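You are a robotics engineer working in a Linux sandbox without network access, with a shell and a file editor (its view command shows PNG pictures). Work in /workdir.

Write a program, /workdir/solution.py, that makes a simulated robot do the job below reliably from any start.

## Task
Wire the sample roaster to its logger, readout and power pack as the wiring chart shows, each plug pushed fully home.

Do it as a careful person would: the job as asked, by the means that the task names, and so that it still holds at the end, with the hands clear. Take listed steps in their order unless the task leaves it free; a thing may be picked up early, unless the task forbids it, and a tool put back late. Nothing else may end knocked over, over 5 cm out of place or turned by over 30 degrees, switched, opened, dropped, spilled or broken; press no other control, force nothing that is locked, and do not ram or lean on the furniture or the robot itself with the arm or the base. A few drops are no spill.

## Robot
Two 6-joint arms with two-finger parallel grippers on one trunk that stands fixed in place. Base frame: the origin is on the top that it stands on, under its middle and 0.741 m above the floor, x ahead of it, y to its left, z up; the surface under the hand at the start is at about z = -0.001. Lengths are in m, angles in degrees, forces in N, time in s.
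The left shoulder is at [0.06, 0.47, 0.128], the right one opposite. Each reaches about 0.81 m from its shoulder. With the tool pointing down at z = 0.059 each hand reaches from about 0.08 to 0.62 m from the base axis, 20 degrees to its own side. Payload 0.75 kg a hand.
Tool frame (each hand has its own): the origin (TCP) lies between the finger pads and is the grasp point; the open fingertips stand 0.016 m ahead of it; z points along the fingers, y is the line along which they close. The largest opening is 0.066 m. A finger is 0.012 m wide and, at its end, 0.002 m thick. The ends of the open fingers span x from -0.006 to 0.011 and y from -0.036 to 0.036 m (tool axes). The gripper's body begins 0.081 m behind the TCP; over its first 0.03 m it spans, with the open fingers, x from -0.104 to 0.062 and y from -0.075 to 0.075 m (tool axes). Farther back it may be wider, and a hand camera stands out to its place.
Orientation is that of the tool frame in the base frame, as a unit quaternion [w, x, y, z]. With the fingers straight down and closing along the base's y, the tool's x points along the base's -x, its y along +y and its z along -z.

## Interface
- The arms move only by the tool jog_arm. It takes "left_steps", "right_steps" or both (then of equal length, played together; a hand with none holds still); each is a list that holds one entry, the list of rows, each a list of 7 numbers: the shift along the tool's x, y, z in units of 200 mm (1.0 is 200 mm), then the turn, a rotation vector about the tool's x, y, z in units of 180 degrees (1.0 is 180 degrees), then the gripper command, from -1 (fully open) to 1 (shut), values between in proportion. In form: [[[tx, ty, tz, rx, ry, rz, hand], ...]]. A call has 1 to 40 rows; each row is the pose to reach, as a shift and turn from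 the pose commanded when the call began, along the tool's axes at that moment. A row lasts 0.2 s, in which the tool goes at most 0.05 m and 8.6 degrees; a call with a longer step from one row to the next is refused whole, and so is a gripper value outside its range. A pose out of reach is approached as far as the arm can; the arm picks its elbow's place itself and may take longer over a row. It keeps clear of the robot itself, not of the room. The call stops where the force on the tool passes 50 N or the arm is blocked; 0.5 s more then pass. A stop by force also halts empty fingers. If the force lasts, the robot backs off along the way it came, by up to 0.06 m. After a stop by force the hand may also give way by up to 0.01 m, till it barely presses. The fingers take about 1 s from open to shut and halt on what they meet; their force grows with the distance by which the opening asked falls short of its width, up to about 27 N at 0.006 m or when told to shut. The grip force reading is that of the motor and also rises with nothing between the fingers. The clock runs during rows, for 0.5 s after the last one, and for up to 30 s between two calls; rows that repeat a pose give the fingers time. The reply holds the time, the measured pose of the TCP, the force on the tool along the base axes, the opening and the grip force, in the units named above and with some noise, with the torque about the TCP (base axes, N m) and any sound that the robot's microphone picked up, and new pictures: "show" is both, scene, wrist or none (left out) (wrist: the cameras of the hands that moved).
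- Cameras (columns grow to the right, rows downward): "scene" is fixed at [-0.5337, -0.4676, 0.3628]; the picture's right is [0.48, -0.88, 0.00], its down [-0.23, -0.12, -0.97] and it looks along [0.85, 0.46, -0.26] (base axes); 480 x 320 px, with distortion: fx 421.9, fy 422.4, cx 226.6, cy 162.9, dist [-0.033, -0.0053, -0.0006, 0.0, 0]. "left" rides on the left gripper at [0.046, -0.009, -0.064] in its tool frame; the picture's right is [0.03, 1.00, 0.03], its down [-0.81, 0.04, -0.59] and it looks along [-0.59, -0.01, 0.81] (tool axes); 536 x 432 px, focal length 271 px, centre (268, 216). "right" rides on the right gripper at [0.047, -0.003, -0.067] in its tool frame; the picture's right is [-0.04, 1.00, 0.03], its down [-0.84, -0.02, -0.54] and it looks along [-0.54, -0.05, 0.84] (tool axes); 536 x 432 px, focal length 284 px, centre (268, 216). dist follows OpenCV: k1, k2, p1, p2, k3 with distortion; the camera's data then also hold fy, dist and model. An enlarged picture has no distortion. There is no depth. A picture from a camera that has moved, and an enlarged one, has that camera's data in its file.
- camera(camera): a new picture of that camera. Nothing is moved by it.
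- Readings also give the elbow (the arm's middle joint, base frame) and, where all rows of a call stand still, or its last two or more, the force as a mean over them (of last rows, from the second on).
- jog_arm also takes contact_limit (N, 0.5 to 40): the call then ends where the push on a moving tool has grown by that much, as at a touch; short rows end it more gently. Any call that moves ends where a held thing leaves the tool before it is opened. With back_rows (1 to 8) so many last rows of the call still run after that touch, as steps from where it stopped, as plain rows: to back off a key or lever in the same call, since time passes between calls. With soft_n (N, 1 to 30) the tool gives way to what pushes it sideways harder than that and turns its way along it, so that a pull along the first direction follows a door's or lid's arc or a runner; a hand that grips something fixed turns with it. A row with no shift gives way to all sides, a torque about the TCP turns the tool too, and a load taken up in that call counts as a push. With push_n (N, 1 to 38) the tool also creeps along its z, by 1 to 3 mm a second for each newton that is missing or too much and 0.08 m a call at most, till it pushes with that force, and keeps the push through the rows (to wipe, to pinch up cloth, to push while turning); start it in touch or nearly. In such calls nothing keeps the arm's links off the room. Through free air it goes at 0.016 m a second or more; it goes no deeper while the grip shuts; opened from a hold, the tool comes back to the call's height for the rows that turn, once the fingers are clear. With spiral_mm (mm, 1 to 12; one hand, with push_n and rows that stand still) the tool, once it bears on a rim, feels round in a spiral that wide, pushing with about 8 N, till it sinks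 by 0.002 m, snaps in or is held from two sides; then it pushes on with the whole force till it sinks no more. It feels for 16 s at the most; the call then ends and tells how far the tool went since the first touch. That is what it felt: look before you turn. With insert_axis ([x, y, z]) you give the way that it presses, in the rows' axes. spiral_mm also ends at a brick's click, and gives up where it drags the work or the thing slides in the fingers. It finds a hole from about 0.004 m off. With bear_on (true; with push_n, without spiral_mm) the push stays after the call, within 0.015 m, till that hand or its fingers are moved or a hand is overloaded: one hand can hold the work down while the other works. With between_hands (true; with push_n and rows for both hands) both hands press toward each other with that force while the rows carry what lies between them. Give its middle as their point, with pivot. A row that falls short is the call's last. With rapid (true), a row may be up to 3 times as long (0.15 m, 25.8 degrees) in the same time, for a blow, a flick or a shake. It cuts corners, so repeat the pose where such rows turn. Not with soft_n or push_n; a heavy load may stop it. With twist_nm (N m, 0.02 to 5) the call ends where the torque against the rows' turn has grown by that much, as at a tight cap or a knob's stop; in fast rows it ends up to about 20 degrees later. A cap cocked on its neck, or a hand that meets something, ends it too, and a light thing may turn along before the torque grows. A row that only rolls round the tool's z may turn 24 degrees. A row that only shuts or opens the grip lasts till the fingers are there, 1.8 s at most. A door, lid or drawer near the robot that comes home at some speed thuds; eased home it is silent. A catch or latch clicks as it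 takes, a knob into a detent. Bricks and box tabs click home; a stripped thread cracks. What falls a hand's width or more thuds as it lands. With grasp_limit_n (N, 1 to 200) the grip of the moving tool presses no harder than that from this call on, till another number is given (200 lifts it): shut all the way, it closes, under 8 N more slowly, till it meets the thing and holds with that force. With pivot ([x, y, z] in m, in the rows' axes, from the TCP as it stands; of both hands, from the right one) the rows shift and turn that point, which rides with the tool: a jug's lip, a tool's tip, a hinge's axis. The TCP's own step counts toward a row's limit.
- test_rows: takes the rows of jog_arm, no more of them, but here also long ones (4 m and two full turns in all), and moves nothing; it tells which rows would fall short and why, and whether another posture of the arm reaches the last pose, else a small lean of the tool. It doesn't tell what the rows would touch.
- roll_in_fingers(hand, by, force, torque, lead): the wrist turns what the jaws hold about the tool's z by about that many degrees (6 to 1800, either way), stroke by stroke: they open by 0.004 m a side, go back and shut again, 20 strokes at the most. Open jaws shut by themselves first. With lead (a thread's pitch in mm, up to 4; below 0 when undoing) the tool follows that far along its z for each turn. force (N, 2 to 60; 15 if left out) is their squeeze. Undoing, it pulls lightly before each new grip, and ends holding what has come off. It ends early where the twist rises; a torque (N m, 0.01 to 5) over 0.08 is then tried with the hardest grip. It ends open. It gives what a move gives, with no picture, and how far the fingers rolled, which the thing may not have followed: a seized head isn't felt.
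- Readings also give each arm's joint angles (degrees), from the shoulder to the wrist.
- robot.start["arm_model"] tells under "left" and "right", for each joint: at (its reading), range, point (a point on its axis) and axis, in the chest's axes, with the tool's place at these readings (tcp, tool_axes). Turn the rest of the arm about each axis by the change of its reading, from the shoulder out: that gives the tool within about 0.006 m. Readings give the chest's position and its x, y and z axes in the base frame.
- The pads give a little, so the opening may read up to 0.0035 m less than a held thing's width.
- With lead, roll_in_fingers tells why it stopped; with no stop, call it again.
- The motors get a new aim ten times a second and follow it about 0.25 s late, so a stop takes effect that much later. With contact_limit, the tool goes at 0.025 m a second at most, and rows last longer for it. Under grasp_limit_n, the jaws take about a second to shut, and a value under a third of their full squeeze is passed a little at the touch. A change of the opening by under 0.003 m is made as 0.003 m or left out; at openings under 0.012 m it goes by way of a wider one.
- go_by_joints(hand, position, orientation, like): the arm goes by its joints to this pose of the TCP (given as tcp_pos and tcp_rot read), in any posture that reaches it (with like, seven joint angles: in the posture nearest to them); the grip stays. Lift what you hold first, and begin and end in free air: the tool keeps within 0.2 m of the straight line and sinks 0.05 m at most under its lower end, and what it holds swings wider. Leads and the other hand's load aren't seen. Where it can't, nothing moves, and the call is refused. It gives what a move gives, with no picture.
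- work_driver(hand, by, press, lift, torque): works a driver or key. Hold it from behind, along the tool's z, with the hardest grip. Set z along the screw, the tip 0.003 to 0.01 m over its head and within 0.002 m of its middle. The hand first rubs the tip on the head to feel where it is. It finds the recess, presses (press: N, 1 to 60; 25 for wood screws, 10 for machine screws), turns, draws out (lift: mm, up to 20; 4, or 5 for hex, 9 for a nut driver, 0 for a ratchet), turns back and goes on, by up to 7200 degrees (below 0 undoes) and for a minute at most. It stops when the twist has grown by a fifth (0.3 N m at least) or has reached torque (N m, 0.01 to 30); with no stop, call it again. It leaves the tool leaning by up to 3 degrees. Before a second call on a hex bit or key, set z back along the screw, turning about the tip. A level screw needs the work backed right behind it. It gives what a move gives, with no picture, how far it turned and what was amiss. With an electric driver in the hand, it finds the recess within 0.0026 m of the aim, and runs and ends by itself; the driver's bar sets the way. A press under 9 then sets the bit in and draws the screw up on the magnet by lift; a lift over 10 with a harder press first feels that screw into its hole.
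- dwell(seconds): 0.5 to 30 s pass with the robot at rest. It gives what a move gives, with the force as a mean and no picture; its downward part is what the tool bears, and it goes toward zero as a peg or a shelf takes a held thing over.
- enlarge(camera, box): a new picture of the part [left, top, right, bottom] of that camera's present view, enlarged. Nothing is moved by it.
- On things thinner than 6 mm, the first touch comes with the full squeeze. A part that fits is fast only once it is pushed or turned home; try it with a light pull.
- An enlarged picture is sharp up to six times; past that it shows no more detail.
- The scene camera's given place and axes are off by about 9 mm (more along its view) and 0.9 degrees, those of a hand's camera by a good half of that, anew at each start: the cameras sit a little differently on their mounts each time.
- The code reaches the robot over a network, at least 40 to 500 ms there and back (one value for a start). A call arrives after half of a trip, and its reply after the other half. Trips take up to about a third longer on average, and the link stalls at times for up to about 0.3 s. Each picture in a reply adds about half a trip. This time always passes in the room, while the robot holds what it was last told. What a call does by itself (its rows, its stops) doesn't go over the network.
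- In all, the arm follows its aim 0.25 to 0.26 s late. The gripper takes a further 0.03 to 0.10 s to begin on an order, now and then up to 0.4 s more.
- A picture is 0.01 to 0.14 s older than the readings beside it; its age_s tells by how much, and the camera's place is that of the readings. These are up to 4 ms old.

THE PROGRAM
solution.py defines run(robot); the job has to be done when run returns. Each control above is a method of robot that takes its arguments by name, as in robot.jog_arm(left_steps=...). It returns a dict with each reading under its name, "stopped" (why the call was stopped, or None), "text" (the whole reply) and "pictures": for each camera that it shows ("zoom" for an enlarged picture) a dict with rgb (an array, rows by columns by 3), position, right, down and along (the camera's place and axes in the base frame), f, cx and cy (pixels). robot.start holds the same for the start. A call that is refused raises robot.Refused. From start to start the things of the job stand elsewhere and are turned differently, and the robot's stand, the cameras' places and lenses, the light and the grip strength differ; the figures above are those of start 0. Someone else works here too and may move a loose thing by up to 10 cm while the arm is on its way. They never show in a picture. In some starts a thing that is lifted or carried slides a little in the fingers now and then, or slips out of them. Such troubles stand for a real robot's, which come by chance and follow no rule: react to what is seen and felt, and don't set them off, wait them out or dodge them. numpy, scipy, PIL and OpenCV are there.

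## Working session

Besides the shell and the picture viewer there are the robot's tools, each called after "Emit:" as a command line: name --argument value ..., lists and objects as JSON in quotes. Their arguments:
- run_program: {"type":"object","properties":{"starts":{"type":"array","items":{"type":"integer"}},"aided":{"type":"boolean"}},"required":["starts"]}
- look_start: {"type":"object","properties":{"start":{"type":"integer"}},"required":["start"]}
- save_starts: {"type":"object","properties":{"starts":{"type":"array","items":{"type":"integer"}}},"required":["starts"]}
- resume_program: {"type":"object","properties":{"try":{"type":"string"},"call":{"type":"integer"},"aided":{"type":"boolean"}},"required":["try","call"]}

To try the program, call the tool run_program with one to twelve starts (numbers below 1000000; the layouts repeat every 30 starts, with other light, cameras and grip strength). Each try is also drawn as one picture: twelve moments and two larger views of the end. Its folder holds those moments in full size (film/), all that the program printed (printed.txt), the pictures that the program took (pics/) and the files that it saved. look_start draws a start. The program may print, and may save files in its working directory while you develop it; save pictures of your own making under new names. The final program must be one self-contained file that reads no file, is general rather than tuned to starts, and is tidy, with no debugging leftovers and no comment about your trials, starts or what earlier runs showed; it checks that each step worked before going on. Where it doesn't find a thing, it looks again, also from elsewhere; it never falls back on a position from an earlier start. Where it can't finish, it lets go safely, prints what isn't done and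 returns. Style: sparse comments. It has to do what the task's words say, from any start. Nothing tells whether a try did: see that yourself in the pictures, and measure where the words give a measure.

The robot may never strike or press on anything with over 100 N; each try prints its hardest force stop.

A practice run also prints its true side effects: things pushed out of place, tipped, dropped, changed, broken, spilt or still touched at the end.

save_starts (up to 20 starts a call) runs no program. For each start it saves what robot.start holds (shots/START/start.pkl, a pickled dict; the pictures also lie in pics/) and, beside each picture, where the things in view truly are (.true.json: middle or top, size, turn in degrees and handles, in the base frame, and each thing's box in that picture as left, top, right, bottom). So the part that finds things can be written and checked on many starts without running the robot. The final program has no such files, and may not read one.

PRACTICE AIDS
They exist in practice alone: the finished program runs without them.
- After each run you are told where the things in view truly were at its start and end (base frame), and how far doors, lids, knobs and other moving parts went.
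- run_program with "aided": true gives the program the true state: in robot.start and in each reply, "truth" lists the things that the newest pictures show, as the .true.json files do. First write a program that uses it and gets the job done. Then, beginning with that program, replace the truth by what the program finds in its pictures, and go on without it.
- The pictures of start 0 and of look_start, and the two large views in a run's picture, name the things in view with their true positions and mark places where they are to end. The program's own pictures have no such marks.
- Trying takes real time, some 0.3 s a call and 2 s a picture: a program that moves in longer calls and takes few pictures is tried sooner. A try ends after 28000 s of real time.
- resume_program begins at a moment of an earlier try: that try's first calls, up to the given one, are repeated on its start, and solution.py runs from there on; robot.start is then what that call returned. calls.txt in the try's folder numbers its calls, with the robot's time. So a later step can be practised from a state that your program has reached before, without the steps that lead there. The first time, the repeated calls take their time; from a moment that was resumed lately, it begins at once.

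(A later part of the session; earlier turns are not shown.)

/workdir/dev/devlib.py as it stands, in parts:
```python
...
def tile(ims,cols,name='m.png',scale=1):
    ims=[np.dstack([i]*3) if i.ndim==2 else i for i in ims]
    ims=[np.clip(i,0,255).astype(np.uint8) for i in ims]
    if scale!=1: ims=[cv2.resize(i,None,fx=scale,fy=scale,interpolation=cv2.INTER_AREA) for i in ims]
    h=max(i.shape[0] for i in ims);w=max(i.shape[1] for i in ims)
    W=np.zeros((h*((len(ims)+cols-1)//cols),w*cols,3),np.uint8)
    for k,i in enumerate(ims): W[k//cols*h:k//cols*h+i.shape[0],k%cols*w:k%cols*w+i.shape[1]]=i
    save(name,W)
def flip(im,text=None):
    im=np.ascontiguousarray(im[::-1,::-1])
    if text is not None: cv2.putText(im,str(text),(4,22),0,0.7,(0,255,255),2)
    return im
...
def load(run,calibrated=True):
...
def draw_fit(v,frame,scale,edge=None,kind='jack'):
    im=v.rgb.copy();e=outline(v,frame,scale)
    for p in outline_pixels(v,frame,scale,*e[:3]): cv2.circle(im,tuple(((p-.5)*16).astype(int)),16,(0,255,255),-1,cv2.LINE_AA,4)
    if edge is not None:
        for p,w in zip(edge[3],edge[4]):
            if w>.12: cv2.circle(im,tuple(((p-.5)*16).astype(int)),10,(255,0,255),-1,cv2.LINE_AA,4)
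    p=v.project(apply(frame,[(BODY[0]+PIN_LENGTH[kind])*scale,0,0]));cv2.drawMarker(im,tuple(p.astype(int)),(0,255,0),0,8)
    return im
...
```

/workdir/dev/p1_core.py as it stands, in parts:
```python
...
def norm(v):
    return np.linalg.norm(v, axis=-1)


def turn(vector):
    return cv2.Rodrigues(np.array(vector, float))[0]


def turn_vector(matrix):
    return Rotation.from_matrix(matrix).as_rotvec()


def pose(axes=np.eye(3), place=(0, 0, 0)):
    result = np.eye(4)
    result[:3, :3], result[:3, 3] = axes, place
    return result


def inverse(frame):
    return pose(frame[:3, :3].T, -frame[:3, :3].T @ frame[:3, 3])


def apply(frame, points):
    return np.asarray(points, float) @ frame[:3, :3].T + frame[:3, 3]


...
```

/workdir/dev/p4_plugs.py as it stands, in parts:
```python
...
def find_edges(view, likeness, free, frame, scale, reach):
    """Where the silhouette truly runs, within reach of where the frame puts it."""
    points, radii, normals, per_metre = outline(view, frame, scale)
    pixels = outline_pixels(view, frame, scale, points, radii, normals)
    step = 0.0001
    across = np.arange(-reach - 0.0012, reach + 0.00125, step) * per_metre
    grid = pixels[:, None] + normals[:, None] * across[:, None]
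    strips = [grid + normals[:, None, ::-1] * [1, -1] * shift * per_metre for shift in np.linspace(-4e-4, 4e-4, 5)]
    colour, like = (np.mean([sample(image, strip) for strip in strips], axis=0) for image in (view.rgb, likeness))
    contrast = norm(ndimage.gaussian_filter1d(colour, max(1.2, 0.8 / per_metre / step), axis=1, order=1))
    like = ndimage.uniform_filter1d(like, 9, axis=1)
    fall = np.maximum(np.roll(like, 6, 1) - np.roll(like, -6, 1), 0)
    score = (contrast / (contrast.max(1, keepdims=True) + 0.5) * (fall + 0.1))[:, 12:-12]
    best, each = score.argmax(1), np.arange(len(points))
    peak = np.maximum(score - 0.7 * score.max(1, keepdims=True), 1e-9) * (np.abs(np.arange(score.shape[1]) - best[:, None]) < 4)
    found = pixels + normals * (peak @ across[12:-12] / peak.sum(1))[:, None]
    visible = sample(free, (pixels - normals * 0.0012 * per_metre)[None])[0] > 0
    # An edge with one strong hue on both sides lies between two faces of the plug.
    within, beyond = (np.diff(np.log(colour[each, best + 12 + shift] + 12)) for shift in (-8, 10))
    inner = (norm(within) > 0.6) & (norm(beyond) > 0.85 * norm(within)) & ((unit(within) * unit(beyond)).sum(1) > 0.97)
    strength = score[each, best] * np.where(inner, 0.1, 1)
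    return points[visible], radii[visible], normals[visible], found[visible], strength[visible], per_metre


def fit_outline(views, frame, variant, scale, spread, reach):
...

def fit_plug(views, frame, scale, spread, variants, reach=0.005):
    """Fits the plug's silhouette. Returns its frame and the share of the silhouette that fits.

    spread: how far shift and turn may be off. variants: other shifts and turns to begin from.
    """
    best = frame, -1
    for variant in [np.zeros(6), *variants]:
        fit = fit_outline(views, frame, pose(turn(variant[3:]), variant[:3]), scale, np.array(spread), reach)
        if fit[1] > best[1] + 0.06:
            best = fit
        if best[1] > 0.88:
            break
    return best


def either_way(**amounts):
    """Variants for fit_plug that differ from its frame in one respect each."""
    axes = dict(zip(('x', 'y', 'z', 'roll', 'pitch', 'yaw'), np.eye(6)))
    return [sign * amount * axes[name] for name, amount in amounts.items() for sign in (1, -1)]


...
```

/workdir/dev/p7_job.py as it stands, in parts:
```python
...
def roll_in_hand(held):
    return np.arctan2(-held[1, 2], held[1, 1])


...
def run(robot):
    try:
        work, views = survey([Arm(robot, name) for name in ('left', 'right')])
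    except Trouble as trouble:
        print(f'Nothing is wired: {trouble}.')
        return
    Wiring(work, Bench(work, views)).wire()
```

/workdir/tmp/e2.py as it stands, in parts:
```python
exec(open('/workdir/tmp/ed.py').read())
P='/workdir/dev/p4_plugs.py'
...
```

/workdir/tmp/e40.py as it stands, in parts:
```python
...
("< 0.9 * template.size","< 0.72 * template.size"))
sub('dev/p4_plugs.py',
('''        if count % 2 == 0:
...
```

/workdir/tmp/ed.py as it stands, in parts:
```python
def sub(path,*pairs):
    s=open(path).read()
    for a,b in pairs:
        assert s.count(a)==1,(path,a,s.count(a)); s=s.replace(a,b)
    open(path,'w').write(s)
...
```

```bash
cd /workdir && cat dev/p5_survey.py dev/p3_panel.py
```

```text
# ---------------------------------------------------------------- the workplace

# Tool poses (place, yaw, lean, spin) well above the bench that turn every joint, for the calibration.
FIRST_LOOKS = {
    'right': [(0.25, -0.20, 0.24, 0, 35, 0), (0.27, -0.05, 0.20, -20, 20, 0), (0.30, -0.05, 0.14, -25, 55, -30),
              (0.29, -0.20, 0.20, -15, 65, -80), (0.24, -0.20, 0.12, 15, 50, 0), (0.28, -0.29, 0.15, 25, 35, 20)],
    'left': [(0.26, 0.12, 0.24, -20, 35, 0), (0.25, 0.02, 0.22, -10, 20, 0), (0.30, 0.06, 0.15, -5, 60, 70),
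             (0.22, 0.08, 0.12, -30, 55, 0), (0.28, 0.18, 0.13, -20, 45, 0), (0.29, 0.21, 0.20, -50, 40, -30)]}
BENCH_LOOKS = [(0.25, 0.08), (0.13, 0.1), (0.16, 0.28), (0.33, 0.24)]
SOCKET_HEIGHT, SOCKET_PITCH = 0.0322, 0.0418
# Rail, bracket, camera and wrist, as boxes in the tool's frame.
HAND = np.array([[[-25, -75, -95], [25, 75, -72]], [[-104, -23, -135], [0, 23, -95]],
                 [[25, -24, -110], [64, 24, -58]], [[-35, -40, -230], [35, 40, -95]]]) / 1000


def wireframe(corners):
    return np.concatenate([np.linspace(a, b, 12) for a, b in itertools.combinations(corners, 2)])


class Workplace:
    """The fixed things, and how the hands get about between them."""

    def __init__(self, arms, fronts, chart, sockets, white):
        self.arms, self.fronts, self.chart, self.sockets, self.white = arms, fronts, chart, sockets, white
        self.ahead, self.yaw = fronts[:3, 0], heading(fronts[:3, 0])
        self.row = apply(inverse(fronts), [socket.place for socket in sockets])
        self.scale = np.sort(-np.diff(self.row[:, 1]))[:4].mean() / SOCKET_PITCH
        self.level = np.median(self.row[:, 2]) - SOCKET_HEIGHT * self.scale
        self.finger = np.concatenate([wireframe(part) for part in FINGER])
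        self.body = np.concatenate([wireframe(box.mean(0) + CORNERS * (box[1] - box[0]) / 2) for box in HAND])
        self.busy = None

    def local(self, points):
        """Places as depth behind the instruments' fronts, distance to the left and height above the bench."""
        x, y, z = apply(inverse(self.fronts), points).T
        return np.array([x - np.interp(y, self.row[::-1, 1], self.row[::-1, 0]), y, z - self.level]).T

    def clearance(self, arm, q, opening):
        """How near the hand comes to instruments, chart, seated plugs, the arms' bases and the mast."""
        tool, _, joints = arm.chain(q + arm.offset)
        finger = self.finger + [0, opening / 2, 0]
        points = apply(tool, np.concatenate([finger, finger * [1, -1, 1], self.body]))
        local, roaster = self.local(points), self.row[:3, 1].mean()
        boxes = [([0, self.row[-1, 1] - 0.042, -1], [1, self.row[0, 1] + 0.042, 0.066]),
                 ([0.036, roaster - 0.07, 0], [1, roaster + 0.07, 0.3])]
        boxes += [([-0.04, y - 0.009, 0.024], [0, y + 0.009, 0.039])
                  for socket, y in zip(self.sockets, self.row[:, 1]) if socket.filled]
        gaps = [norm(np.maximum(np.maximum(low - local, local - high), 0)).min() for low, high in boxes]
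        for other, (radius, top) in itertools.product(self.arms, ((0.108, 0.13), (0.085, 0.22))):
            gaps.append(np.maximum(norm((points - other.points[0])[:, :2]) - radius, points[:, 2] - top).min())
        for (x, y, z), radius in ((points.T, MAST_FOOT), (np.linspace(joints[2], joints[4], 20).T, 0.095)):
            gaps.append(np.hypot(x + 0.3 * np.maximum(z - 0.08, 0), y).min() - radius)
        return min(*gaps, -apply(inverse(self.chart), points)[:, 0].max() - 0.01)

    def admits(self, arm, tool, opening, margin, reserve=4):
        q = arm.solve(tool, reserve)
        return q is not None and self.clearance(arm, q, opening) > margin

    def raised(self, arm, tool, height, back):
        """The pose brought at least that high and that far from the fronts, and into reach."""
        x, _, z = self.local(tool[:3, 3])
        tool = shifted(tool, max(height - z, 0) * UP - max(back + x, 0) * self.ahead)
        out = unit((tool[:3, 3] - arm.points[0]) * [1, 1, 0])
        for length, way in itertools.product(np.arange(0, 0.11, 0.01), (out, -out, unit(out + UP), UP)):
            if self.admits(arm, shifted(tool, length * way), arm.width, 0.012, 2):
                return shifted(tool, length * way)
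        return tool

    def take_way(self, arm, ways, opening, step):
        """Goes along the first of the lists of poses that keeps clear of everything."""
        best, widest = None, 0.0
        ends = [arm.tool(), ways[0][-1]]
        for way in ways:
            if all(arm.solve(tool) is not None for tool in way):
                gap = min([self.clearance(arm, q, opening) for q in arm.plan(way, 0.02)
                           if min(np.abs(arm.tool(q) - end).max() for end in ends) > 0.03] + [0.012])
                if gap > widest:
                    best, widest = way, gap
                if gap >= 0.012:
                    break
        if best is None:
            raise Trouble(f'the {arm.name} hand has no clear way')
        arm.go(*best, step=step)

    def travel(self, arm, goal, opening):
        """Takes the empty hand to a pose, over the leads, once the other arm is out of the way."""
        if self.busy not in (None, arm):
            self.retire()
        self.busy, start = arm, arm.tool()
        ways = [[self.raised(arm, start, height, -1), self.raised(arm, start, height, back),
                 self.raised(arm, goal, height, back), self.raised(arm, goal, height, -1), goal]
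                for height, back in ((0.1, -1), (0.1, 0.1), (0.14, 0.17))]
        widest, arm.opening = max(arm.opening, opening), opening
        self.take_way(arm, ways, widest, 0.035)

    def face(self, place, arm, dips, distances, aside=0):
        """Brings a camera to look at a place, this arm's if it can. Returns the arm, or None."""
        for arm in sorted(self.arms, key=lambda other: other is not arm):
            for dip, distance, turned in itertools.product(dips, distances, (aside, -25, 25, -55, -90)):
                tool = watch_pose(arm, place, self.yaw + turned * arm.side, dip, distance, 16)
                if self.admits(arm, tool, WIDE, 0.015) and (dip > 60 or abs(turned) < 30):
                    self.travel(arm, tool, WIDE)
                    return arm
        return None

    def retire(self):
        if self.busy:
            self.travel(self.busy, parked(self.busy), WIDE)
            self.busy = None


def parked(arm):
    return tool_pose((0.24, arm.side * 0.42, 0.2), -arm.side * 15, -5)


def watch(arm, target, yaw, dip, distance, drops):
    """A list with the view of target from about that way, or an empty one if the arm cannot get there."""
    for aside, drop in itertools.product((0, -15, 15, -30, 30, -45), drops):
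        tool = watch_pose(arm, target, yaw + aside * arm.side, dip, distance, drop)
        if arm.solve(tool) is not None:
            arm.go(tool)
            return [arm.look()]
    return []


def survey(arms):
    """Calibrates the arms and reads chart and labels. Returns the workplace and views of the bench."""
    left, right = arms
    far, above, near, reading = [], [], [], []
    left.go(parked(left))
    for shift in (0.0, -0.03, 0.02):
        try:
            for arm in (right, left):
                for x, y, z, *angles in FIRST_LOOKS[arm.name]:
                    arm.go(tool_pose((x, y + arm.side * abs(shift), z), *angles))
                    far.append(arm.look())
                for x, y in BENCH_LOOKS:
                    arm.go(tool_pose((x, arm.side * (y + abs(shift)), 0.25), 0, -18))
                    above.append(arm.look())
                arm.go(parked(arm))
            (chart, on_chart), (fronts, _) = chart_and_fronts(calibrate(arms, far + above + reading))
            middle = np.mean(np.percentile(apply(inverse(fronts), on_chart)[:, 1], [1, 99])) + shift
            yaw, centre = heading(fronts[:3, 0]), apply(inverse(chart), apply(fronts, [0, middle, 0]))[1]
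            for y in np.arange(0.22, 0.47, 0.06):
                near += watch(left, apply(fronts, [0, middle + y, 0.03]), yaw, 28, 0.17, (20, 0))
            left.go(parked(left))
            for y in np.arange(0.2, -0.29, -0.06):
                near += watch(right, apply(fronts, [0, middle + y, 0.03]), yaw, 28, 0.17, (20, 0))
            for y in (-0.16, -0.08, 0.02, 0.12):
                target = apply(chart, [0, centre + y, (0.16 + shift - chart[2, 3]) / chart[2, 2]])
                reading += watch(right, target, yaw, 22, 0.3, (8, -8))
            right.go(parked(right))
            points = calibrate(arms, far + above + near + reading)
            keep('far', far); keep('above', above); keep('near', near); keep('reading', reading); keep('cal', cal=[(a.offset, a.mount) for a in arms], points=points)
            return interpret(arms, points, near, reading + far), above
        except Trouble as trouble:
            last = trouble
            log('survey', trouble)
            for arm in arms:
                arm.go(parked(arm))
    raise last


def interpret(arms, points, socket_views, chart_views):
    (chart, _), (fronts, _) = chart_and_fronts(points)
    sockets = assign(read_chart(chart_views, chart), find_sockets(socket_views, fronts))
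    return Workplace(arms, fronts, chart, sockets, {arm: paper_colour([view for view in chart_views if view.arm is arm], chart) for arm in arms})


# ---------------------------------------------------------------- sockets and chart

COLOURS = ('red', 'yellow', 'green', 'blue', 'white')
# Width and height of the dark mouth of each kind of socket.
MOUTHS = {'jack': (0.0048, 0.0048), 'barrel': (0.0068, 0.0068), 'usb': (0.0135, 0.006)}


def plane_grid(frame, left, right, top, bottom, step):
    y, z = np.meshgrid(np.arange(left, right, -step), np.arange(top, bottom, -step))
    return apply(frame, np.dstack([np.zeros_like(y), y, z]))


def mosaic(views, grid):
    """The plane of a grid as the nearest and squarest views show it, and where any of them does."""
    normal = unit(np.cross(grid[0, 1] - grid[0, 0], grid[1, 0] - grid[0, 0]))
    total, weights = np.zeros(grid.shape), np.zeros(grid.shape[:2])
    for view in views:
        pixels, arrow = view.project(grid), grid - view.place
        free = cv2.erode(view.clear(0.003), disc(2), borderValue=0)
        weight = sample(free, pixels) * (np.abs(arrow @ normal) / norm(arrow) ** 2) ** 8
        total += sample(view.rgb, pixels) * weight[..., None]
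        weights += weight
    return (total / np.maximum(weights, 1e-30)[..., None]).astype(np.float32), weights > 0


def colour_classes(rgb):
    """Index into COLOURS for white-balanced colours."""
    hue, saturation, _ = cv2.split(cv2.cvtColor(np.float32(rgb), cv2.COLOR_RGB2HSV))
    return np.where(saturation < 0.3, 4, np.digitize(hue, [22, 75, 180, 290]) % 4)


def word_image(ink, low, high):
    """The letters between low and high pixels tall, cut out and brought to one size."""
    marks = (ink > np.mean(np.percentile(ink, [30, 97]))).astype(np.uint8)
    boxes = [(x, y, x + w, y + h) for x, y, w, h, area in cv2.connectedComponentsWithStats(marks)[2][1:]
             if low < h < high and area > 0.2 * w * h and w > 0.12 * h and 0 < x and x + w < ink.shape[1]]
    if not boxes:
        return None
    boxes = np.array(boxes)
    top, bottom = np.median(boxes[:, [1, 3]], axis=0).astype(int)
    word = cv2.resize(ink[top:bottom, boxes[:, 0].min():boxes[:, 2].max()], (72, 24), interpolation=cv2.INTER_AREA)
    word = cv2.GaussianBlur(word, (0, 0), 1.2).ravel()
    return unit(word - word.mean())


def mouth_template(kind, step):
    y, z = np.meshgrid(*(np.arange(-n, n + 1) * step for n in (round(0.009 / step), round(0.0062 / step))))
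    wide, high = np.array(MOUTHS[kind]) / 2
    outside = np.maximum(np.abs(y) - wide, np.abs(z) - high) if kind == 'usb' else np.hypot(y, z) - wide
    return np.tanh(outside / 0.0005).astype(np.float32)


class Socket:
    """frame: the middle of the mouth, with x going in."""

    STEP = 0.0002
    LABEL_HEIGHT = 0.0173

    def __init__(self, frame, kind):
        self.frame, self.kind = frame, kind
        self.label = self.word = self.colour = None
        self.filled = self.snapped = self.home = False
        self.gap = self.winding = 0.0
        self.setbacks = self.tows = self.lays = 0

    @property
    def place(self):
        return self.frame[:3, 3]

    def window(self, height, rows, columns):
        z, y = (np.mgrid[:rows, :columns] - np.reshape([rows - 1, columns - 1], (2, 1, 1)) / 2) * -self.STEP
        return apply(self.frame, np.dstack([np.zeros_like(y), y, z + height]))

    def locate(self, view, template, height, least):
        """The socket's place in its plane, judged by a pattern so high above it; None if that is hidden."""
        reach = 25
        pixels = view.project(self.window(height, *np.add(template.shape, 2 * reach)))
        match = cv2.matchTemplate(sample(view.rgb, pixels).mean(2, dtype=np.float32), template, cv2.TM_CCOEFF_NORMED)
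        free = cv2.matchTemplate(np.float32(sample(view.clear(0.0005), pixels)), np.ones_like(template), cv2.TM_CCORR)
        self.match = match.max()
        if match.max() < least or free.flat[match.argmax()] < 0.72 * template.size:
            return None
        z, y = reach - np.array(ndimage.center_of_mass(np.maximum(match - match.max() + 0.05, 0)))
        return apply(self.frame, [0, y * self.STEP, z * self.STEP])

    def sight(self, view):
        return self.locate(view, mouth_template(self.kind, self.STEP), 0, 0.8)

    def sight_by_label(self, view):
        return self.locate(view, self.label[4:-4, 20:-20], self.LABEL_HEIGHT, 0.6)


def find_sockets(views, fronts):
    step = 0.0005
    grid = plane_grid(fronts, 0.6, -0.6, 0.065, 0.0, step)
    grey = mosaic(views, grid)[0].mean(2)
    hits = []
    for kind in MOUTHS:
        template = mouth_template(kind, step)
        match = cv2.matchTemplate(grey, template, cv2.TM_CCOEFF_NORMED)
        for row, column in np.argwhere((match > 0.75) & (match == ndimage.maximum_filter(match, 21))):
            hits.append((match[row, column], kind, grid[row + len(template) // 2, column + template.shape[1] // 2]))
    sockets = []
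    for _, kind, place in sorted(hits, key=lambda hit: -hit[0]):
        if any(norm(place - other.place) < 0.025 for other in sockets):
            continue
        socket = Socket(pose(fronts[:3, :3], place), kind)
        sights = [(view.place, socket.sight(view)) for view in views if norm(view.place - place) < 0.3]
        sights = np.array([sight for sight in sights if sight[1] is not None])
        if len(sights) >= 2:
            socket.frame[:3, 3] = meet(sights[:, 0], unit(sights[:, 1] - sights[:, 0]))
            label, seen = mosaic(views, socket.window(Socket.LABEL_HEIGHT, 83, 220))
            label = socket.label = label.mean(2)
            ground = np.median(np.r_[label[:, :6], label[:, -6:]])
            socket.word = word_image(label if label.mean() > ground else -label, 33, 81)
            if seen.mean() > 0.97 and socket.word is not None:
                sockets.append(socket)
    level = np.median([socket.place[2] for socket in sockets] or [0])
    return sorted((socket for socket in sockets if abs(socket.place[2] - level) < 0.005),
                  key=lambda socket: -socket.place @ fronts[:3, 1])


def read_chart(views, chart):
    """One (colour, left word, right word) for each line of the chart."""
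    step = 0.0005
    grid = plane_grid(chart, 0.28, -0.28, 0.22, -0.18, step)
    sheet = np.zeros(grid.shape, np.float32)
    best = np.zeros(grid.shape[:2])
    for view in views:
        part, seen = mosaic([view], grid)
        paper = cv2.resize(cv2.morphologyEx(cv2.blur(part, (5, 5))[::4, ::4], cv2.MORPH_CLOSE, disc(9)), part.shape[1::-1])
        arrow = grid - view.place
        merit = cv2.erode(seen.astype(np.uint8), disc(5)) * np.abs(arrow @ chart[:3, 0]) / norm(arrow) ** 2
        sheet[merit > best] = (part / np.maximum(paper, 1))[merit > best]
        best = np.maximum(best, merit)
    # A line is drawn as two blocks of the lead's colour with a bar between them.
    marked = ((sheet.min(2) < 0.82) & (best > 0)).astype(np.uint8)
    bars = cv2.morphologyEx(marked, cv2.MORPH_OPEN, np.ones((7, 61), np.uint8))
    bars |= cv2.morphologyEx(marked, cv2.MORPH_OPEN, np.ones((21, 21), np.uint8))
    _, labels, boxes, _ = cv2.connectedComponentsWithStats(bars)
    lines = []
    for number, (x, y, w, h, _) in enumerate(boxes):
        if 0.09 < w * step < 0.2 and 0.01 < h * step < 0.025 and x > 0.9 * w:
            colour = COLOURS[colour_classes(np.median(sheet[labels == number], axis=0)[None, None])[0, 0]]
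            ink = 1 - sheet[max(y - h // 2, 0):y + h + h // 2].mean(2)
            words = [word_image(ink[:, a:b], 0.9 * h, 1.9 * h)
                     for a, b in ((x - int(0.85 * w), x - 8), (x + w + 8, x + int(1.85 * w)))]
            if all(word is not None for word in words):
                lines.append((colour, *words))
    read_chart.sheet = sheet, bars
    return lines


def assign(lines, sockets):
    """Gives each socket its lead's colour by matching the chart's words with the sockets' labels."""
    if sorted(line[0] for line in lines) != sorted(COLOURS):
        raise Trouble('the wiring chart could not be read')
    if len(sockets) < 2 * len(lines):
        raise Trouble('not all of the sockets were found')
    likeness = np.array([[word @ socket.word for socket in sockets] for line in lines for word in line[1:]])
    words, chosen = linear_sum_assignment(-likeness)
    log('assign', likeness[words, chosen].round(2), chosen)
    ends = [sockets[k] for k in chosen]
    if likeness[words, chosen].min() < 0.6 or any(a.kind != b.kind for a, b in zip(ends[::2], ends[1::2])):
        raise Trouble('the chart and the labels do not match')
    for k, socket in enumerate(ends):
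        socket.colour = lines[k // 2][0]
    assign.likeness = likeness
    return [socket for socket in sockets if socket in ends]
```

```bash
cd /workdir && cat dev/devlib.py tmp/pk.py tmp/g1.py tmp/ed.py tmp/ov.py && cat build.sh && ls runs | tail -15
```

```text
# offline helpers
import pickle, glob, sys, os, json
import numpy as np
np.set_printoptions(precision=4,suppress=True,linewidth=200)
for _f in sorted(glob.glob('/workdir/dev/p[0-9]*.py')): exec(compile(open(_f).read(),_f,'exec'))
class FakeRobot:
    def __init__(s,start): s.start=start
def save(name,rgb): cv2.imwrite('/workdir/tmp/'+name,np.clip(rgb,0,255).astype(np.uint8)[...,::-1] if rgb.ndim==3 else np.clip(rgb,0,255).astype(np.uint8))
def tile(ims,cols,name='m.png',scale=1):
    ims=[np.dstack([i]*3) if i.ndim==2 else i for i in ims]
    ims=[np.clip(i,0,255).astype(np.uint8) for i in ims]
    if scale!=1: ims=[cv2.resize(i,None,fx=scale,fy=scale,interpolation=cv2.INTER_AREA) for i in ims]
    h=max(i.shape[0] for i in ims);w=max(i.shape[1] for i in ims)
    W=np.zeros((h*((len(ims)+cols-1)//cols),w*cols,3),np.uint8)
    for k,i in enumerate(ims): W[k//cols*h:k//cols*h+i.shape[0],k%cols*w:k%cols*w+i.shape[1]]=i
    save(name,W)
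def flip(im,text=None):
    im=np.ascontiguousarray(im[::-1,::-1])
    if text is not None: cv2.putText(im,str(text),(4,22),0,0.7,(0,255,255),2)
    return im
LOGFILE=None
def load(run,calibrated=True):
    if not os.path.isdir(str(run)): run=sorted(glob.glob(f'/workdir/runs/*_start{run}'))[-1]
    R=[]
    with open(run+'/data.pkl','rb') as f:
        while True:
            try: R.append(pickle.load(f))
            except EOFError: break
    st=R[0][2]['start']; arms=[Arm(FakeRobot(st),n) for n in('left','right')]
    for t,v,d in R:
        if t=='cal' and calibrated:
            for a,(o,m) in zip(arms,d['cal']): a.offset,a.mount=o,m
    return arms,[(t,[unpack(x,arms) for x in v],d) for t,v,d in R]
def draw_fit(v,frame,scale,edge=None,kind='jack'):
    im=v.rgb.copy();e=outline(v,frame,scale)
    for p in outline_pixels(v,frame,scale,*e[:3]): cv2.circle(im,tuple(((p-.5)*16).astype(int)),16,(0,255,255),-1,cv2.LINE_AA,4)
    if edge is not None:
        for p,w in zip(edge[3],edge[4]):
            if w>.12: cv2.circle(im,tuple(((p-.5)*16).astype(int)),10,(255,0,255),-1,cv2.LINE_AA,4)
    p=v.project(apply(frame,[(BODY[0]+PIN_LENGTH[kind])*scale,0,0]));cv2.drawMarker(im,tuple(p.astype(int)),(0,255,0),0,8)
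    return im
def workof(run):
    arms,R=load(run);D={t:(v,d) for t,v,d in R}
    if 'near' not in D:
        st=R[0][2]['start'];C=pickle.load(open('/workdir/tmp/cache/%.4f_%.4f_%.2f.pkl' % (st['left_tcp_pos'][0], st['right_tcp_pos'][1], st['pictures']['left']['f']),'rb'))
        for k in ('near','reading','far'): D[k]=[unpack(x,arms) for x in C[k][0]],None
    return arms,R,interpret(arms,D['cal'][1]['points'],D['near'][0],D['reading'][0]+D['far'][0])
exec(open('/workdir/dev/devlib.py').read())
# python3 tmp/pk.py RUNNO start:k,k-k start:k ...   (RAW=1: no overlay; COLS, SC)
out=[]
for a in sys.argv[2:]:
    s,l=a.split(':'); arms,R=load(f'/workdir/runs/{sys.argv[1]}_start{s}'); ks=[]
    for b in l.split(','):
        b=list(map(int,b.split('-'))); ks+=range(b[0],b[-1]+1)
    for k in ks:
        t,vs,d=R[k]
        for v in vs:
            im=v.rgb.copy()
            if 'plug' in d and not os.environ.get('RAW'):
                try: im=draw_fit(v,d['plug'],d['scale'])
                except Exception: pass
            for c,f in d.get('plugs',[]):
                p=v.project(apply(f,[[0,0,0],[.025,0,0]])).astype(int)
                if np.abs(p).max()<3000: cv2.arrowedLine(im,tuple(p[0]),tuple(p[1]),(255,0,255),1)
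            out.append((im,f'{s}:{k} {t}'))
n=len(out); size=(520,420) if n<=6 else (400,322) if n<=12 else (320,258)
tile([flip(cv2.resize(i,size,interpolation=cv2.INTER_AREA),t) for i,t in out],min(n,3) if n<=6 else 4 if n<=12 else 5)
exec(open('/workdir/dev/devlib.py').read())
def log(*a): pass
for st in sys.argv[2:]:
    arms,R,work=workof(f'/workdir/runs/{sys.argv[1]}_start{st}')
    rows=[]
    for k,(t,vs,d) in enumerate(R):
        if t!='seated': continue
        v=vs[0]; s=work.sockets[d['socket']]; s.frame=d['frame']
        place=s.sight_by_label(v)
        old=-(d['plug'][:3,3]-place)@work.ahead-BODY[0]*work.scale
        fr,share=fit_plug([v],d['plug'],work.scale,(0.003,0.001,1e-3,0.15,0.08,0.08),[],0.002)
        front=v.onto(v.project(apply(fr,[BODY[0]*work.scale,0,0])),place,UP)
        tr=min([x for x in v.truth if x['name']==s.colour+' plug'],key=lambda x:norm(np.array(x['centre'])-fr[:3,3]),default=None)
        rows.append((d['socket'],k,old*1000,(place-front)@work.ahead*1000,np.degrees(fr[2,0]),heading(fr[:3,0])-work.yaw,share,tr))
    pickle.dump((rows,work.yaw,work.scale),open(f'/workdir/tmp/g1_{st}.pkl','wb'))
    if st==sys.argv[2]: print(rows[0])
def sub(path,*pairs):
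    s=open(path).read()
    for a,b in pairs:
        assert s.count(a)==1,(path,a,s.count(a)); s=s.replace(a,b)
    open(path,'w').write(s)
def between(path,a,b,new):
    s=open(path).read(); i=s.index(a); j=s.index(b,i) if b else len(s); open(path,'w').write(s[:i]+new+s[j:])
import sys,re,glob
# one-line overview per start: ov.py RUNNO [starts]
AB=[('the fingers do not hold the \w+ plug alone','notalone'),('the fingers do not hold the \w+ cord alone','cordalone'),('no hand can get at the \w+ plug','nohand'),('the \w+ plug is no longer where it was','gone'),('the \w+ plug does not lie as it seemed to','hoverfit'),('the fingers do not get down beside the \w+ plug','notdown'),('the (\w)\w+ arm did not get where it was sent',r'\1-notthere'),('what looked like a \w+ plug is none','none'),('the \w+ plug does not go in','notin'),('the plug does not sit well in the fingers','heldfit'),('the plug has slid too far in the fingers','slid')]
for d in sorted(glob.glob(f'/workdir/runs/{sys.argv[1]}_start*')):
    st=d.split('start')[1]
    if sys.argv[2:] and st not in sys.argv[2:]: continue
    o=st+':'
    for l in open(d+'/log.txt'):
        k=l[1:4].strip(); l=l[5:].strip()
        if l.startswith('== next'): o+=' '+l[8]+l[-1]
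        elif l.startswith('!!'):
            l=l.replace('!! trouble ','')
            for a,b in AB: l=re.sub(a,b,l)
            o+=f'[!{k} {l}]'
        elif l.startswith('~'): o+='[~'+k+('force' if 'force' in l else 'blocked' if 'blocked' in l else 'pop' if 'pop' in l else 'left' if 'left the tool' in l else 'reach' if 'reach' in l else l[8:80])+']'
        elif l.startswith('RESULT'): o+=' '+l[7:]
        elif l.startswith('survey'): o+='['+l+']'
        elif l.startswith('regrip'): o+='(body)' if '-0.005' in l else '(behind)'
        else:
            for a,b in (('lay down','L'),('rake','R'),('tow ','T'),('search','s'),('unplug','U'),('snare','^'),('sight None','?'),('advance','.')):
                if l.startswith(a): o+=b
    print(o)
#!/bin/bash
cd /workdir; cat dev/p[0-9]*.py $@ > solution.py; python3 -m py_compile solution.py
019_start129
019_start130
019_start131
020_start132
020_start133
020_start134
020_start135
020_start136
020_start137
020_start138
020_start139
020_start140
020_start141
020_start142
020_start143
```

```bash
cd /workdir && cat dev/p2_calib.py
```

```text
# ---------------------------------------------------------------- self-calibration

def features(view):
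    sift = cv2.SIFT_create(1200, contrastThreshold=0.025, enable_precise_upscale=True)
    keys, codes = sift.detectAndCompute(cv2.cvtColor(view.rgb, cv2.COLOR_RGB2GRAY), view.clear(0.004))
    if codes is None:
        return np.zeros((0, 2)), np.zeros((0, 128), np.float32)
    flat = (np.array([key.pt for key in keys]) + 0.5 - view.centre) / view.f
    return flat, np.sqrt(codes / np.maximum(codes.sum(1, keepdims=True), 1))


def feature_tracks(views):
    """Lists of (view number, place in its picture), one for each point seen three times or more."""
    found, links = [features(view) for view in views], []
    for i, j in itertools.combinations(range(len(views)), 2):
        if min(len(found[i][0]), len(found[j][0])) < 15:
            continue
        apart = np.sqrt(np.maximum(2 - 2 * found[i][1] @ found[j][1].T, 0))
        best, two = apart.argmin(1), np.partition(apart, 1, axis=1)
        a = np.flatnonzero((two[:, 0] < 0.72 * two[:, 1]) & (apart.argmin(0)[best] == np.arange(len(best))))
        b = best[a]
        ray_a, ray_b = (views[k].rays(views[k].centre + views[k].f * found[k][0][n]) for k, n in ((i, a), (j, b)))
        base = views[j].place - views[i].place
        plausible = np.abs(np.cross(ray_a, ray_b) @ base) < 0.15 * norm(base) + 0.01
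        a, b = a[plausible], b[plausible]
        if len(a) < 12:
            continue
        agree = cv2.findEssentialMat(found[i][0][a], found[j][0][b], np.eye(3), cv2.RANSAC, 0.999, 0.0025)[1]
        if agree is not None and agree.sum() >= 12:
            links += [(apart[m, n], (i, m), (j, n)) for m, n, good in zip(a, b, agree.ravel()) if good]
    groups = {}
    for _, a, b in sorted(links):
        first, second = groups.setdefault(a, dict([a])), groups.setdefault(b, dict([b]))
        if not first.keys() & second.keys():
            first.update(second)
            groups.update((member, first) for member in second.items())
    tracks = {id(group): group for group in groups.values() if len(group) >= 3}
    return [[(i, found[i][0][n]) for i, n in group.items()] for group in tracks.values()]


def calibrate(arms, views):
    """Bundle adjustment of the joints' offsets and the cameras' mounts. Returns the points that fit well."""
    tracks = feature_tracks(views)
    if len(tracks) < 40:
        raise Trouble('too little is in view to calibrate the hands')
    of_view = np.array([i for track in tracks for i, _ in track])
    of_point = np.array([k for k, track in enumerate(tracks) for _ in track])
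    flat = np.array([place for track in tracks for _, place in track])
    count, size = len(tracks), 24 + 6 * len(views)

    def per_point(values):
        total = np.zeros((count,) + values.shape[1:])
        np.add.at(total, of_point, values)
        return total

    poses = np.array([view.pose for view in views])[of_view]
    rays = unit(np.einsum('nij,nj->ni', poses[:, :3, :3], np.c_[flat, np.ones(len(flat))]))
    across = np.eye(3) - 0.995 * rays[:, :, None] * rays[:, None, :]
    pulls = across @ (poses[:, :3, 3] + 0.35 * rays)[:, :, None]
    points = np.linalg.solve(per_point(across), per_point(pulls))[:, :, 0]
    spread = np.r_[np.tile([0.02] * 3 + [0.05] * 3 + [0.005] * 3 + [0.007] * 3, 2),
                   np.tile([0.00012] * 3 + [0.0003] * 3, len(views))]
    values = np.zeros(size)
    for k, arm in enumerate(arms):
        values[12 * k:12 * k + 12] = np.r_[arm.offset, (arm.mount - arm.given_mount)[:3, 3],
                                           turn_vector(arm.mount[:3, :3] @ arm.given_mount[:3, :3].T)]
    for step in range(26):
        motion, poses = np.zeros((len(views), 6, size)), []
        for i, view in enumerate(views):
            first, own = 12 * arms.index(view.arm), slice(24 + 6 * i, 30 + 6 * i)
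            motion[i, :, first:first + 6] = view.arm.jacobian(view.q + view.arm.offset, view.place)
            motion[i, :, first + 6:first + 12] = np.kron(np.eye(2), view.tool[:3, :3])
            motion[i, :, own] = np.eye(6)
            poses.append(pose(turn(values[own][3:]) @ view.pose[:3, :3], view.place + values[own][:3]))
        poses, motion = np.array(poses)[of_view], motion.reshape(-1, size)
        arrow = points[of_point] - poses[:, :3, 3]
        seen = np.einsum('nji,nj->ni', poses[:, :3, :3], arrow)
        depth = np.maximum(seen[:, 2:], 0.03)
        miss = (seen[:, :2] / depth - flat) * 300
        weight = 1 / (0.4 * np.sqrt(1 + (norm(miss) / max(0.5, 25 * 0.72 ** step)) ** 2))
        lens = np.concatenate([np.tile(np.eye(2), (len(flat), 1, 1)), -(seen[:, :2] / depth)[:, :, None]], 2)
        by_point = lens @ poses[:, :3, :3].transpose(0, 2, 1) * (300 * weight / depth[:, 0])[:, None, None]
        by_view = np.concatenate([-by_point, np.cross(by_point, arrow[:, None])], 2)
        pull = (miss * weight[:, None])[:, :, None]
        view_normal, view_pull = np.zeros((len(views), 6, len(views), 6)), np.zeros((len(views), 6))
        for i in range(len(views)):
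            rows = by_view[of_view == i].reshape(-1, 6)
            view_normal[i, :, i], view_pull[i] = rows.T @ rows, rows.T @ pull[of_view == i].ravel()
        coupling = np.zeros((count, len(views), 6, 3))
        coupling[of_point, of_view] = by_view.transpose(0, 2, 1) @ by_point
        coupling = coupling.reshape(count, -1, 3)
        looseness = np.linalg.inv(per_point(by_point.transpose(0, 2, 1) @ by_point) + np.eye(3) * 1e4 * 0.7 ** step)
        point_pull = per_point(by_point.transpose(0, 2, 1) @ pull)
        carried = coupling @ looseness
        normal = view_normal.reshape(len(motion), -1) - np.tensordot(carried, coupling, ((0, 2), (0, 2)))
        # A view that was taken off its read pose lets go of it.
        stray = np.r_[np.zeros(24), np.repeat(((values / spread)[24:].reshape(-1, 6) ** 2).sum(1), 6)]
        prior = 1 / spread ** 2 / (1 + stray / 20 * (step > 15))
        change = -np.linalg.solve(motion.T @ normal @ motion + np.diag(prior),
                                  motion.T @ (view_pull.ravel() - (carried @ point_pull).sum(0)[:, 0]) + prior * values)
        values += change
        points -= (looseness @ (point_pull + ((motion @ change) @ coupling)[:, :, None]))[:, :, 0]
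        for arm, own in zip(arms, values[:24].reshape(2, 12)):
            arm.offset = own[:6].copy()
            arm.mount = pose(turn(own[9:]) @ arm.given_mount[:3, :3], arm.given_mount[:3, 3] + own[6:9])
        for view in views:
            view.update()
    if np.median(norm(miss)) > 0.8:
        raise Trouble('the pictures do not agree with each other')
    sure = (per_point((norm(miss) < 0.8) * 1.0) >= 3) & (np.trace(looseness, axis1=1, axis2=2) < 0.004 ** 2)
    log('calibrate', len(views), count, np.median(norm(miss)), (norm(miss) < 0.8).mean(), sure.sum(), 'stray', np.sqrt(stray[24::6]).round(1))
    for own in values[:24].reshape(2, 12): log('  ', np.degrees(own[:6]).round(2), (own[6:9] * 1000).round(1), np.degrees(own[9:]).round(2))
    return points[sure]


def best_plane(points, tolerance, upright=False):
    """A frame in the plane that holds most points (x away from the robot, y to the left), and those points."""
    if len(points) < 15:
        raise Trouble('the chart or the instruments are not in view')
    keep = [1, 1, 0] if upright else [1, 1, 1]
    a, b, c = points[np.random.default_rng(0).integers(len(points), size=(3, 400))]
    normals = unit(np.cross(b - a, UP if upright else c - a))
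    near = (np.abs(normals @ points.T - (normals * a).sum(1)[:, None]) < tolerance) & (np.abs(normals[:, :1]) > 0.5)
    inside = near[near.sum(1).argmax()]
    if inside.sum() < 12:
        raise Trouble('the chart or the instruments are not in view')
    for _ in range(3):
        middle = points[inside].mean(0)
        offsets = (points[inside] - middle) * keep
        normal = np.linalg.eigh(offsets.T @ offsets + np.diag(1e3 * (1 - np.array(keep))))[1][:, 0]
        inside = np.abs((points - middle) @ normal) < tolerance
    normal = normal * np.sign(normal[0])
    left = unit(np.cross(UP, normal))
    return pose(np.c_[normal, left, np.cross(normal, left)], middle * keep), points[inside]


def chart_and_fronts(points):
    chart = best_plane(points[points[:, 2] > 0.09], 0.003)
    ahead = apply(inverse(chart[0]), points)[:, 0] < -0.03
    return chart, best_plane(points[ahead & (points[:, 2] < 0.06)], 0.0025, upright=True)


def watch_pose(arm, target, yaw, dip, distance, drop=0.0):
    """A tool pose whose camera sees target from that way, drop degrees below the picture's middle."""
    along = arm.mount[:3, 2]
    tool = tool_pose((0, 0, 0), yaw, 90 - dip + drop - np.degrees(np.arctan2(-along[0], along[2])))
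    ray = turn(UP * np.radians(yaw)) @ [np.cos(np.radians(dip)), 0, -np.sin(np.radians(dip))]
    return shifted(tool, target - distance * ray - apply(tool, arm.mount[:3, 3]))
```

```bash
cd /workdir && cat > tmp/h1.py <<'E'
exec(open('/workdir/dev/devlib.py').read())
arms,R=load('/workdir/runs/020_start137')
ims=[]
for k in range(80,92):
    t,vs,d=R[k]
    if t!='held': continue
    v=vs[0]
    print(k)
    first=d['first']
    spread = 0.003, 0.0025, 0.0025, 0.06, 0.15, 0.15
    for n,var in enumerate([np.zeros(6)]+either_way(pitch=0.35, x=0.006, z=0.004, yaw=0.35) + either_way(x=0.012, roll=0.55)):
        fr,sh=fit_outline([v],first,pose(turn(var[3:]),var[:3]),d['scale'],np.array(spread),0.004)
        rel=inverse(first)@fr
        if k==84: print('  ',var,round(sh,2),(rel[:3,3]*1000).round(1),np.degrees(turn_vector(rel[:3,:3])).round(1))
    if k==84: ims+=[flip(v.rgb),flip(draw_fit(v,first,d['scale'])),flip(draw_fit(v,d['plug'],d['scale']))]
tile(ims,3)
E
python3 -W ignore tmp/h1.py
```

```text
84
   [0. 0. 0. 0. 0. 0.] 0.83 [ 0.2  0.4 -0.4] [-0.1 -0.3  0.5]
   [0.   0.   0.   0.   0.35 0.  ] 0.96 [-0.3  0.5 -2.6] [-0.  15.2  0.9]
   [-0.   -0.   -0.   -0.   -0.35 -0.  ] 0.87 [ 0.3  0.4 -0.6] [-0.1 -0.8  0.5]
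   [0.006 0.    0.    0.    0.    0.   ] 0.88 [ 0.5  0.4 -0.7] [-0.1 -0.7  0.5]
   [-0.006 -0.    -0.    -0.    -0.    -0.   ] 0.83 [-0.1  0.3 -0.2] [-0.1  0.1  0.4]
   [0.    0.    0.004 0.    0.    0.   ] 0.83 [-0.1  0.3 -0.2] [-0.1  0.1  0.4]
   [-0.    -0.    -0.004 -0.    -0.    -0.   ] 0.88 [ 0.4  0.4 -0.7] [-0.1 -0.7  0.5]
   [0.   0.   0.   0.   0.   0.35] 0.83 [ 0.2  0.4 -0.4] [-0.  -0.3  0.5]
   [-0.   -0.   -0.   -0.   -0.   -0.35] 0.86 [ 0.2  0.3 -0.4] [-0.1 -0.3  0.4]
   [0.012 0.    0.    0.    0.    0.   ] 0.45 [10.9 -0.6  3.4] [ -0.6 -10.4  -3.8]
   [-0.012 -0.    -0.    -0.    -0.    -0.   ] 0.52 [-9.5  0.2 -1.2] [ -0.7 -12.   -1.1]
   [0.   0.   0.   0.55 0.   0.  ] 0.53 [ 0.7  1.5 -2.4] [31.7 -3.3  4.5]
   [-0.   -0.   -0.   -0.55 -0.   -0.  ] 0.5 [ 0.9 -0.4 -2. ] [-31.6  -7.8  -4.1]
86
88
```

View /workdir/tmp/m.png

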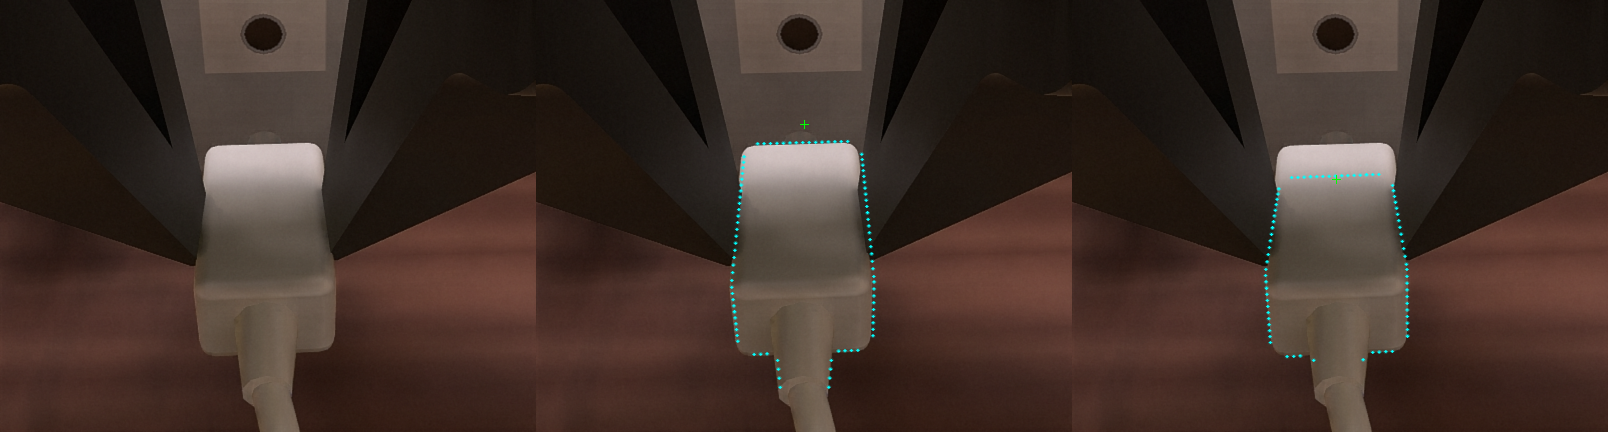

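```bash
cd /workdir && cat > tmp/e50.py <<'E'
exec(open('/workdir/tmp/ed.py').read())
sub('dev/p4_plugs.py',
("""    score = (contrast / (contrast.max(1, keepdims=True) + 0.5) * (fall + 0.1))[:, 12:-12]
""","""    shading = ndimage.grey_opening(contrast, (1, 21))
    score = ((contrast - 0.8 * shading) / (contrast.max(1, keepdims=True) + 0.5) * (fall + 0.1))[:, 12:-12]
"""),
("""def fit_plug(views, frame, scale, spread, variants, reach=0.005):""","""def fit_plug(views, frame, scale, spread, variants, reach=0.005, doubt=lambda fitted: 0):"""),
("""variants: other shifts and turns to begin from.
    \"\"\"
    best = frame, -1
    for variant in [np.zeros(6), *variants]:
        fit = fit_outline(views, frame, pose(turn(variant[3:]), variant[:3]), scale, np.array(spread), reach)
        if fit[1] > best[1] + 0.06:
            best = fit
        if best[1] > 0.88:
            break
    return best
""","""variants: other shifts and turns to begin from.
    doubt: how much more of the silhouette an unlikely frame has to fit.
    \"\"\"
    best, merit = None, -np.inf
    for variant in [np.zeros(6), *variants]:
        fitted, share = fit_outline(views, frame, pose(turn(variant[3:]), variant[:3]), scale, np.array(spread), reach)
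        if share - doubt(fitted) > merit + 0.06:
            best, merit = (fitted, share), share - doubt(fitted)
        if merit > 0.88:
            break
    return best
"""))
E
python3 tmp/e50.py && cat > tmp/h2.py <<'E'
exec(open('/workdir/dev/devlib.py').read())
def log(*a): pass
import multiprocessing
cv2.setNumThreads(1)
def one(run):
    arms,R=load(run); rows=[]
    for k,(t,vs,d) in enumerate(R):
        if t!='held': continue
        v=vs[0]; first=d['first']; held=inverse(v.tool)@first
        spread = 0.003, 0.0025, 0.0025, 0.06 + 0.12 * abs(np.sin(2 * roll_in_hand(held))), 0.15, 0.15
        variants = either_way(pitch=0.35, x=0.006, z=0.004, yaw=0.35) + either_way(x=0.012, roll=0.55)
        fr,sh=fit_plug([v],first,d['scale'],spread,variants,0.004,lambda f: min(0.4*norm(f[:3,0]-first[:3,0]),0.08))
        tip=[0.027*d['scale'],0,0]
        rows.append((run[-12:],k,sh,norm(apply(fr,tip)-apply(d['plug'],tip))*1000,norm(apply(fr,tip)-apply(first,tip))*1000))
    return rows
with multiprocessing.Pool(2) as p: rows=sum(p.map(one,sorted(glob.glob('/workdir/runs/020_*')+glob.glob('/workdir/runs/019_*'))),[])
print(len(rows),'share',np.percentile([r[2] for r in rows],[0,5,25,50]),'diff',np.percentile([r[3] for r in rows],[50,90,99]),'from prior',np.percentile([r[4] for r in rows],[50,90,99]))
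for r in rows:
    if r[3]>0.5 or r[2]<0.78: print(r[0],r[1],*np.round(r[2:],2))
E
time OMP_NUM_THREADS=1 python3 -W ignore tmp/h2.py
```

```text
287 share [0.7625 0.8272 0.9268 0.9714] diff [0.0065 0.0363 0.5651] from prior [0.9589 2.4739 6.3644]
019_start122 151 0.8 0.56 6.2
019_start122 153 0.76 0.58 3.07
019_start124 124 0.76 0.01 1.01
019_start124 158 0.77 0.0 0.7
019_start130 114 0.77 0.01 1.88
019_start130 138 0.85 0.54 1.85
020_start137 84 0.83 9.57 0.66
020_start138 68 0.85 2.09 0.85
020_start139 90 0.77 0.03 0.23
real	0m29.924s
user	0m54.815s
sys	0m1.991s
```

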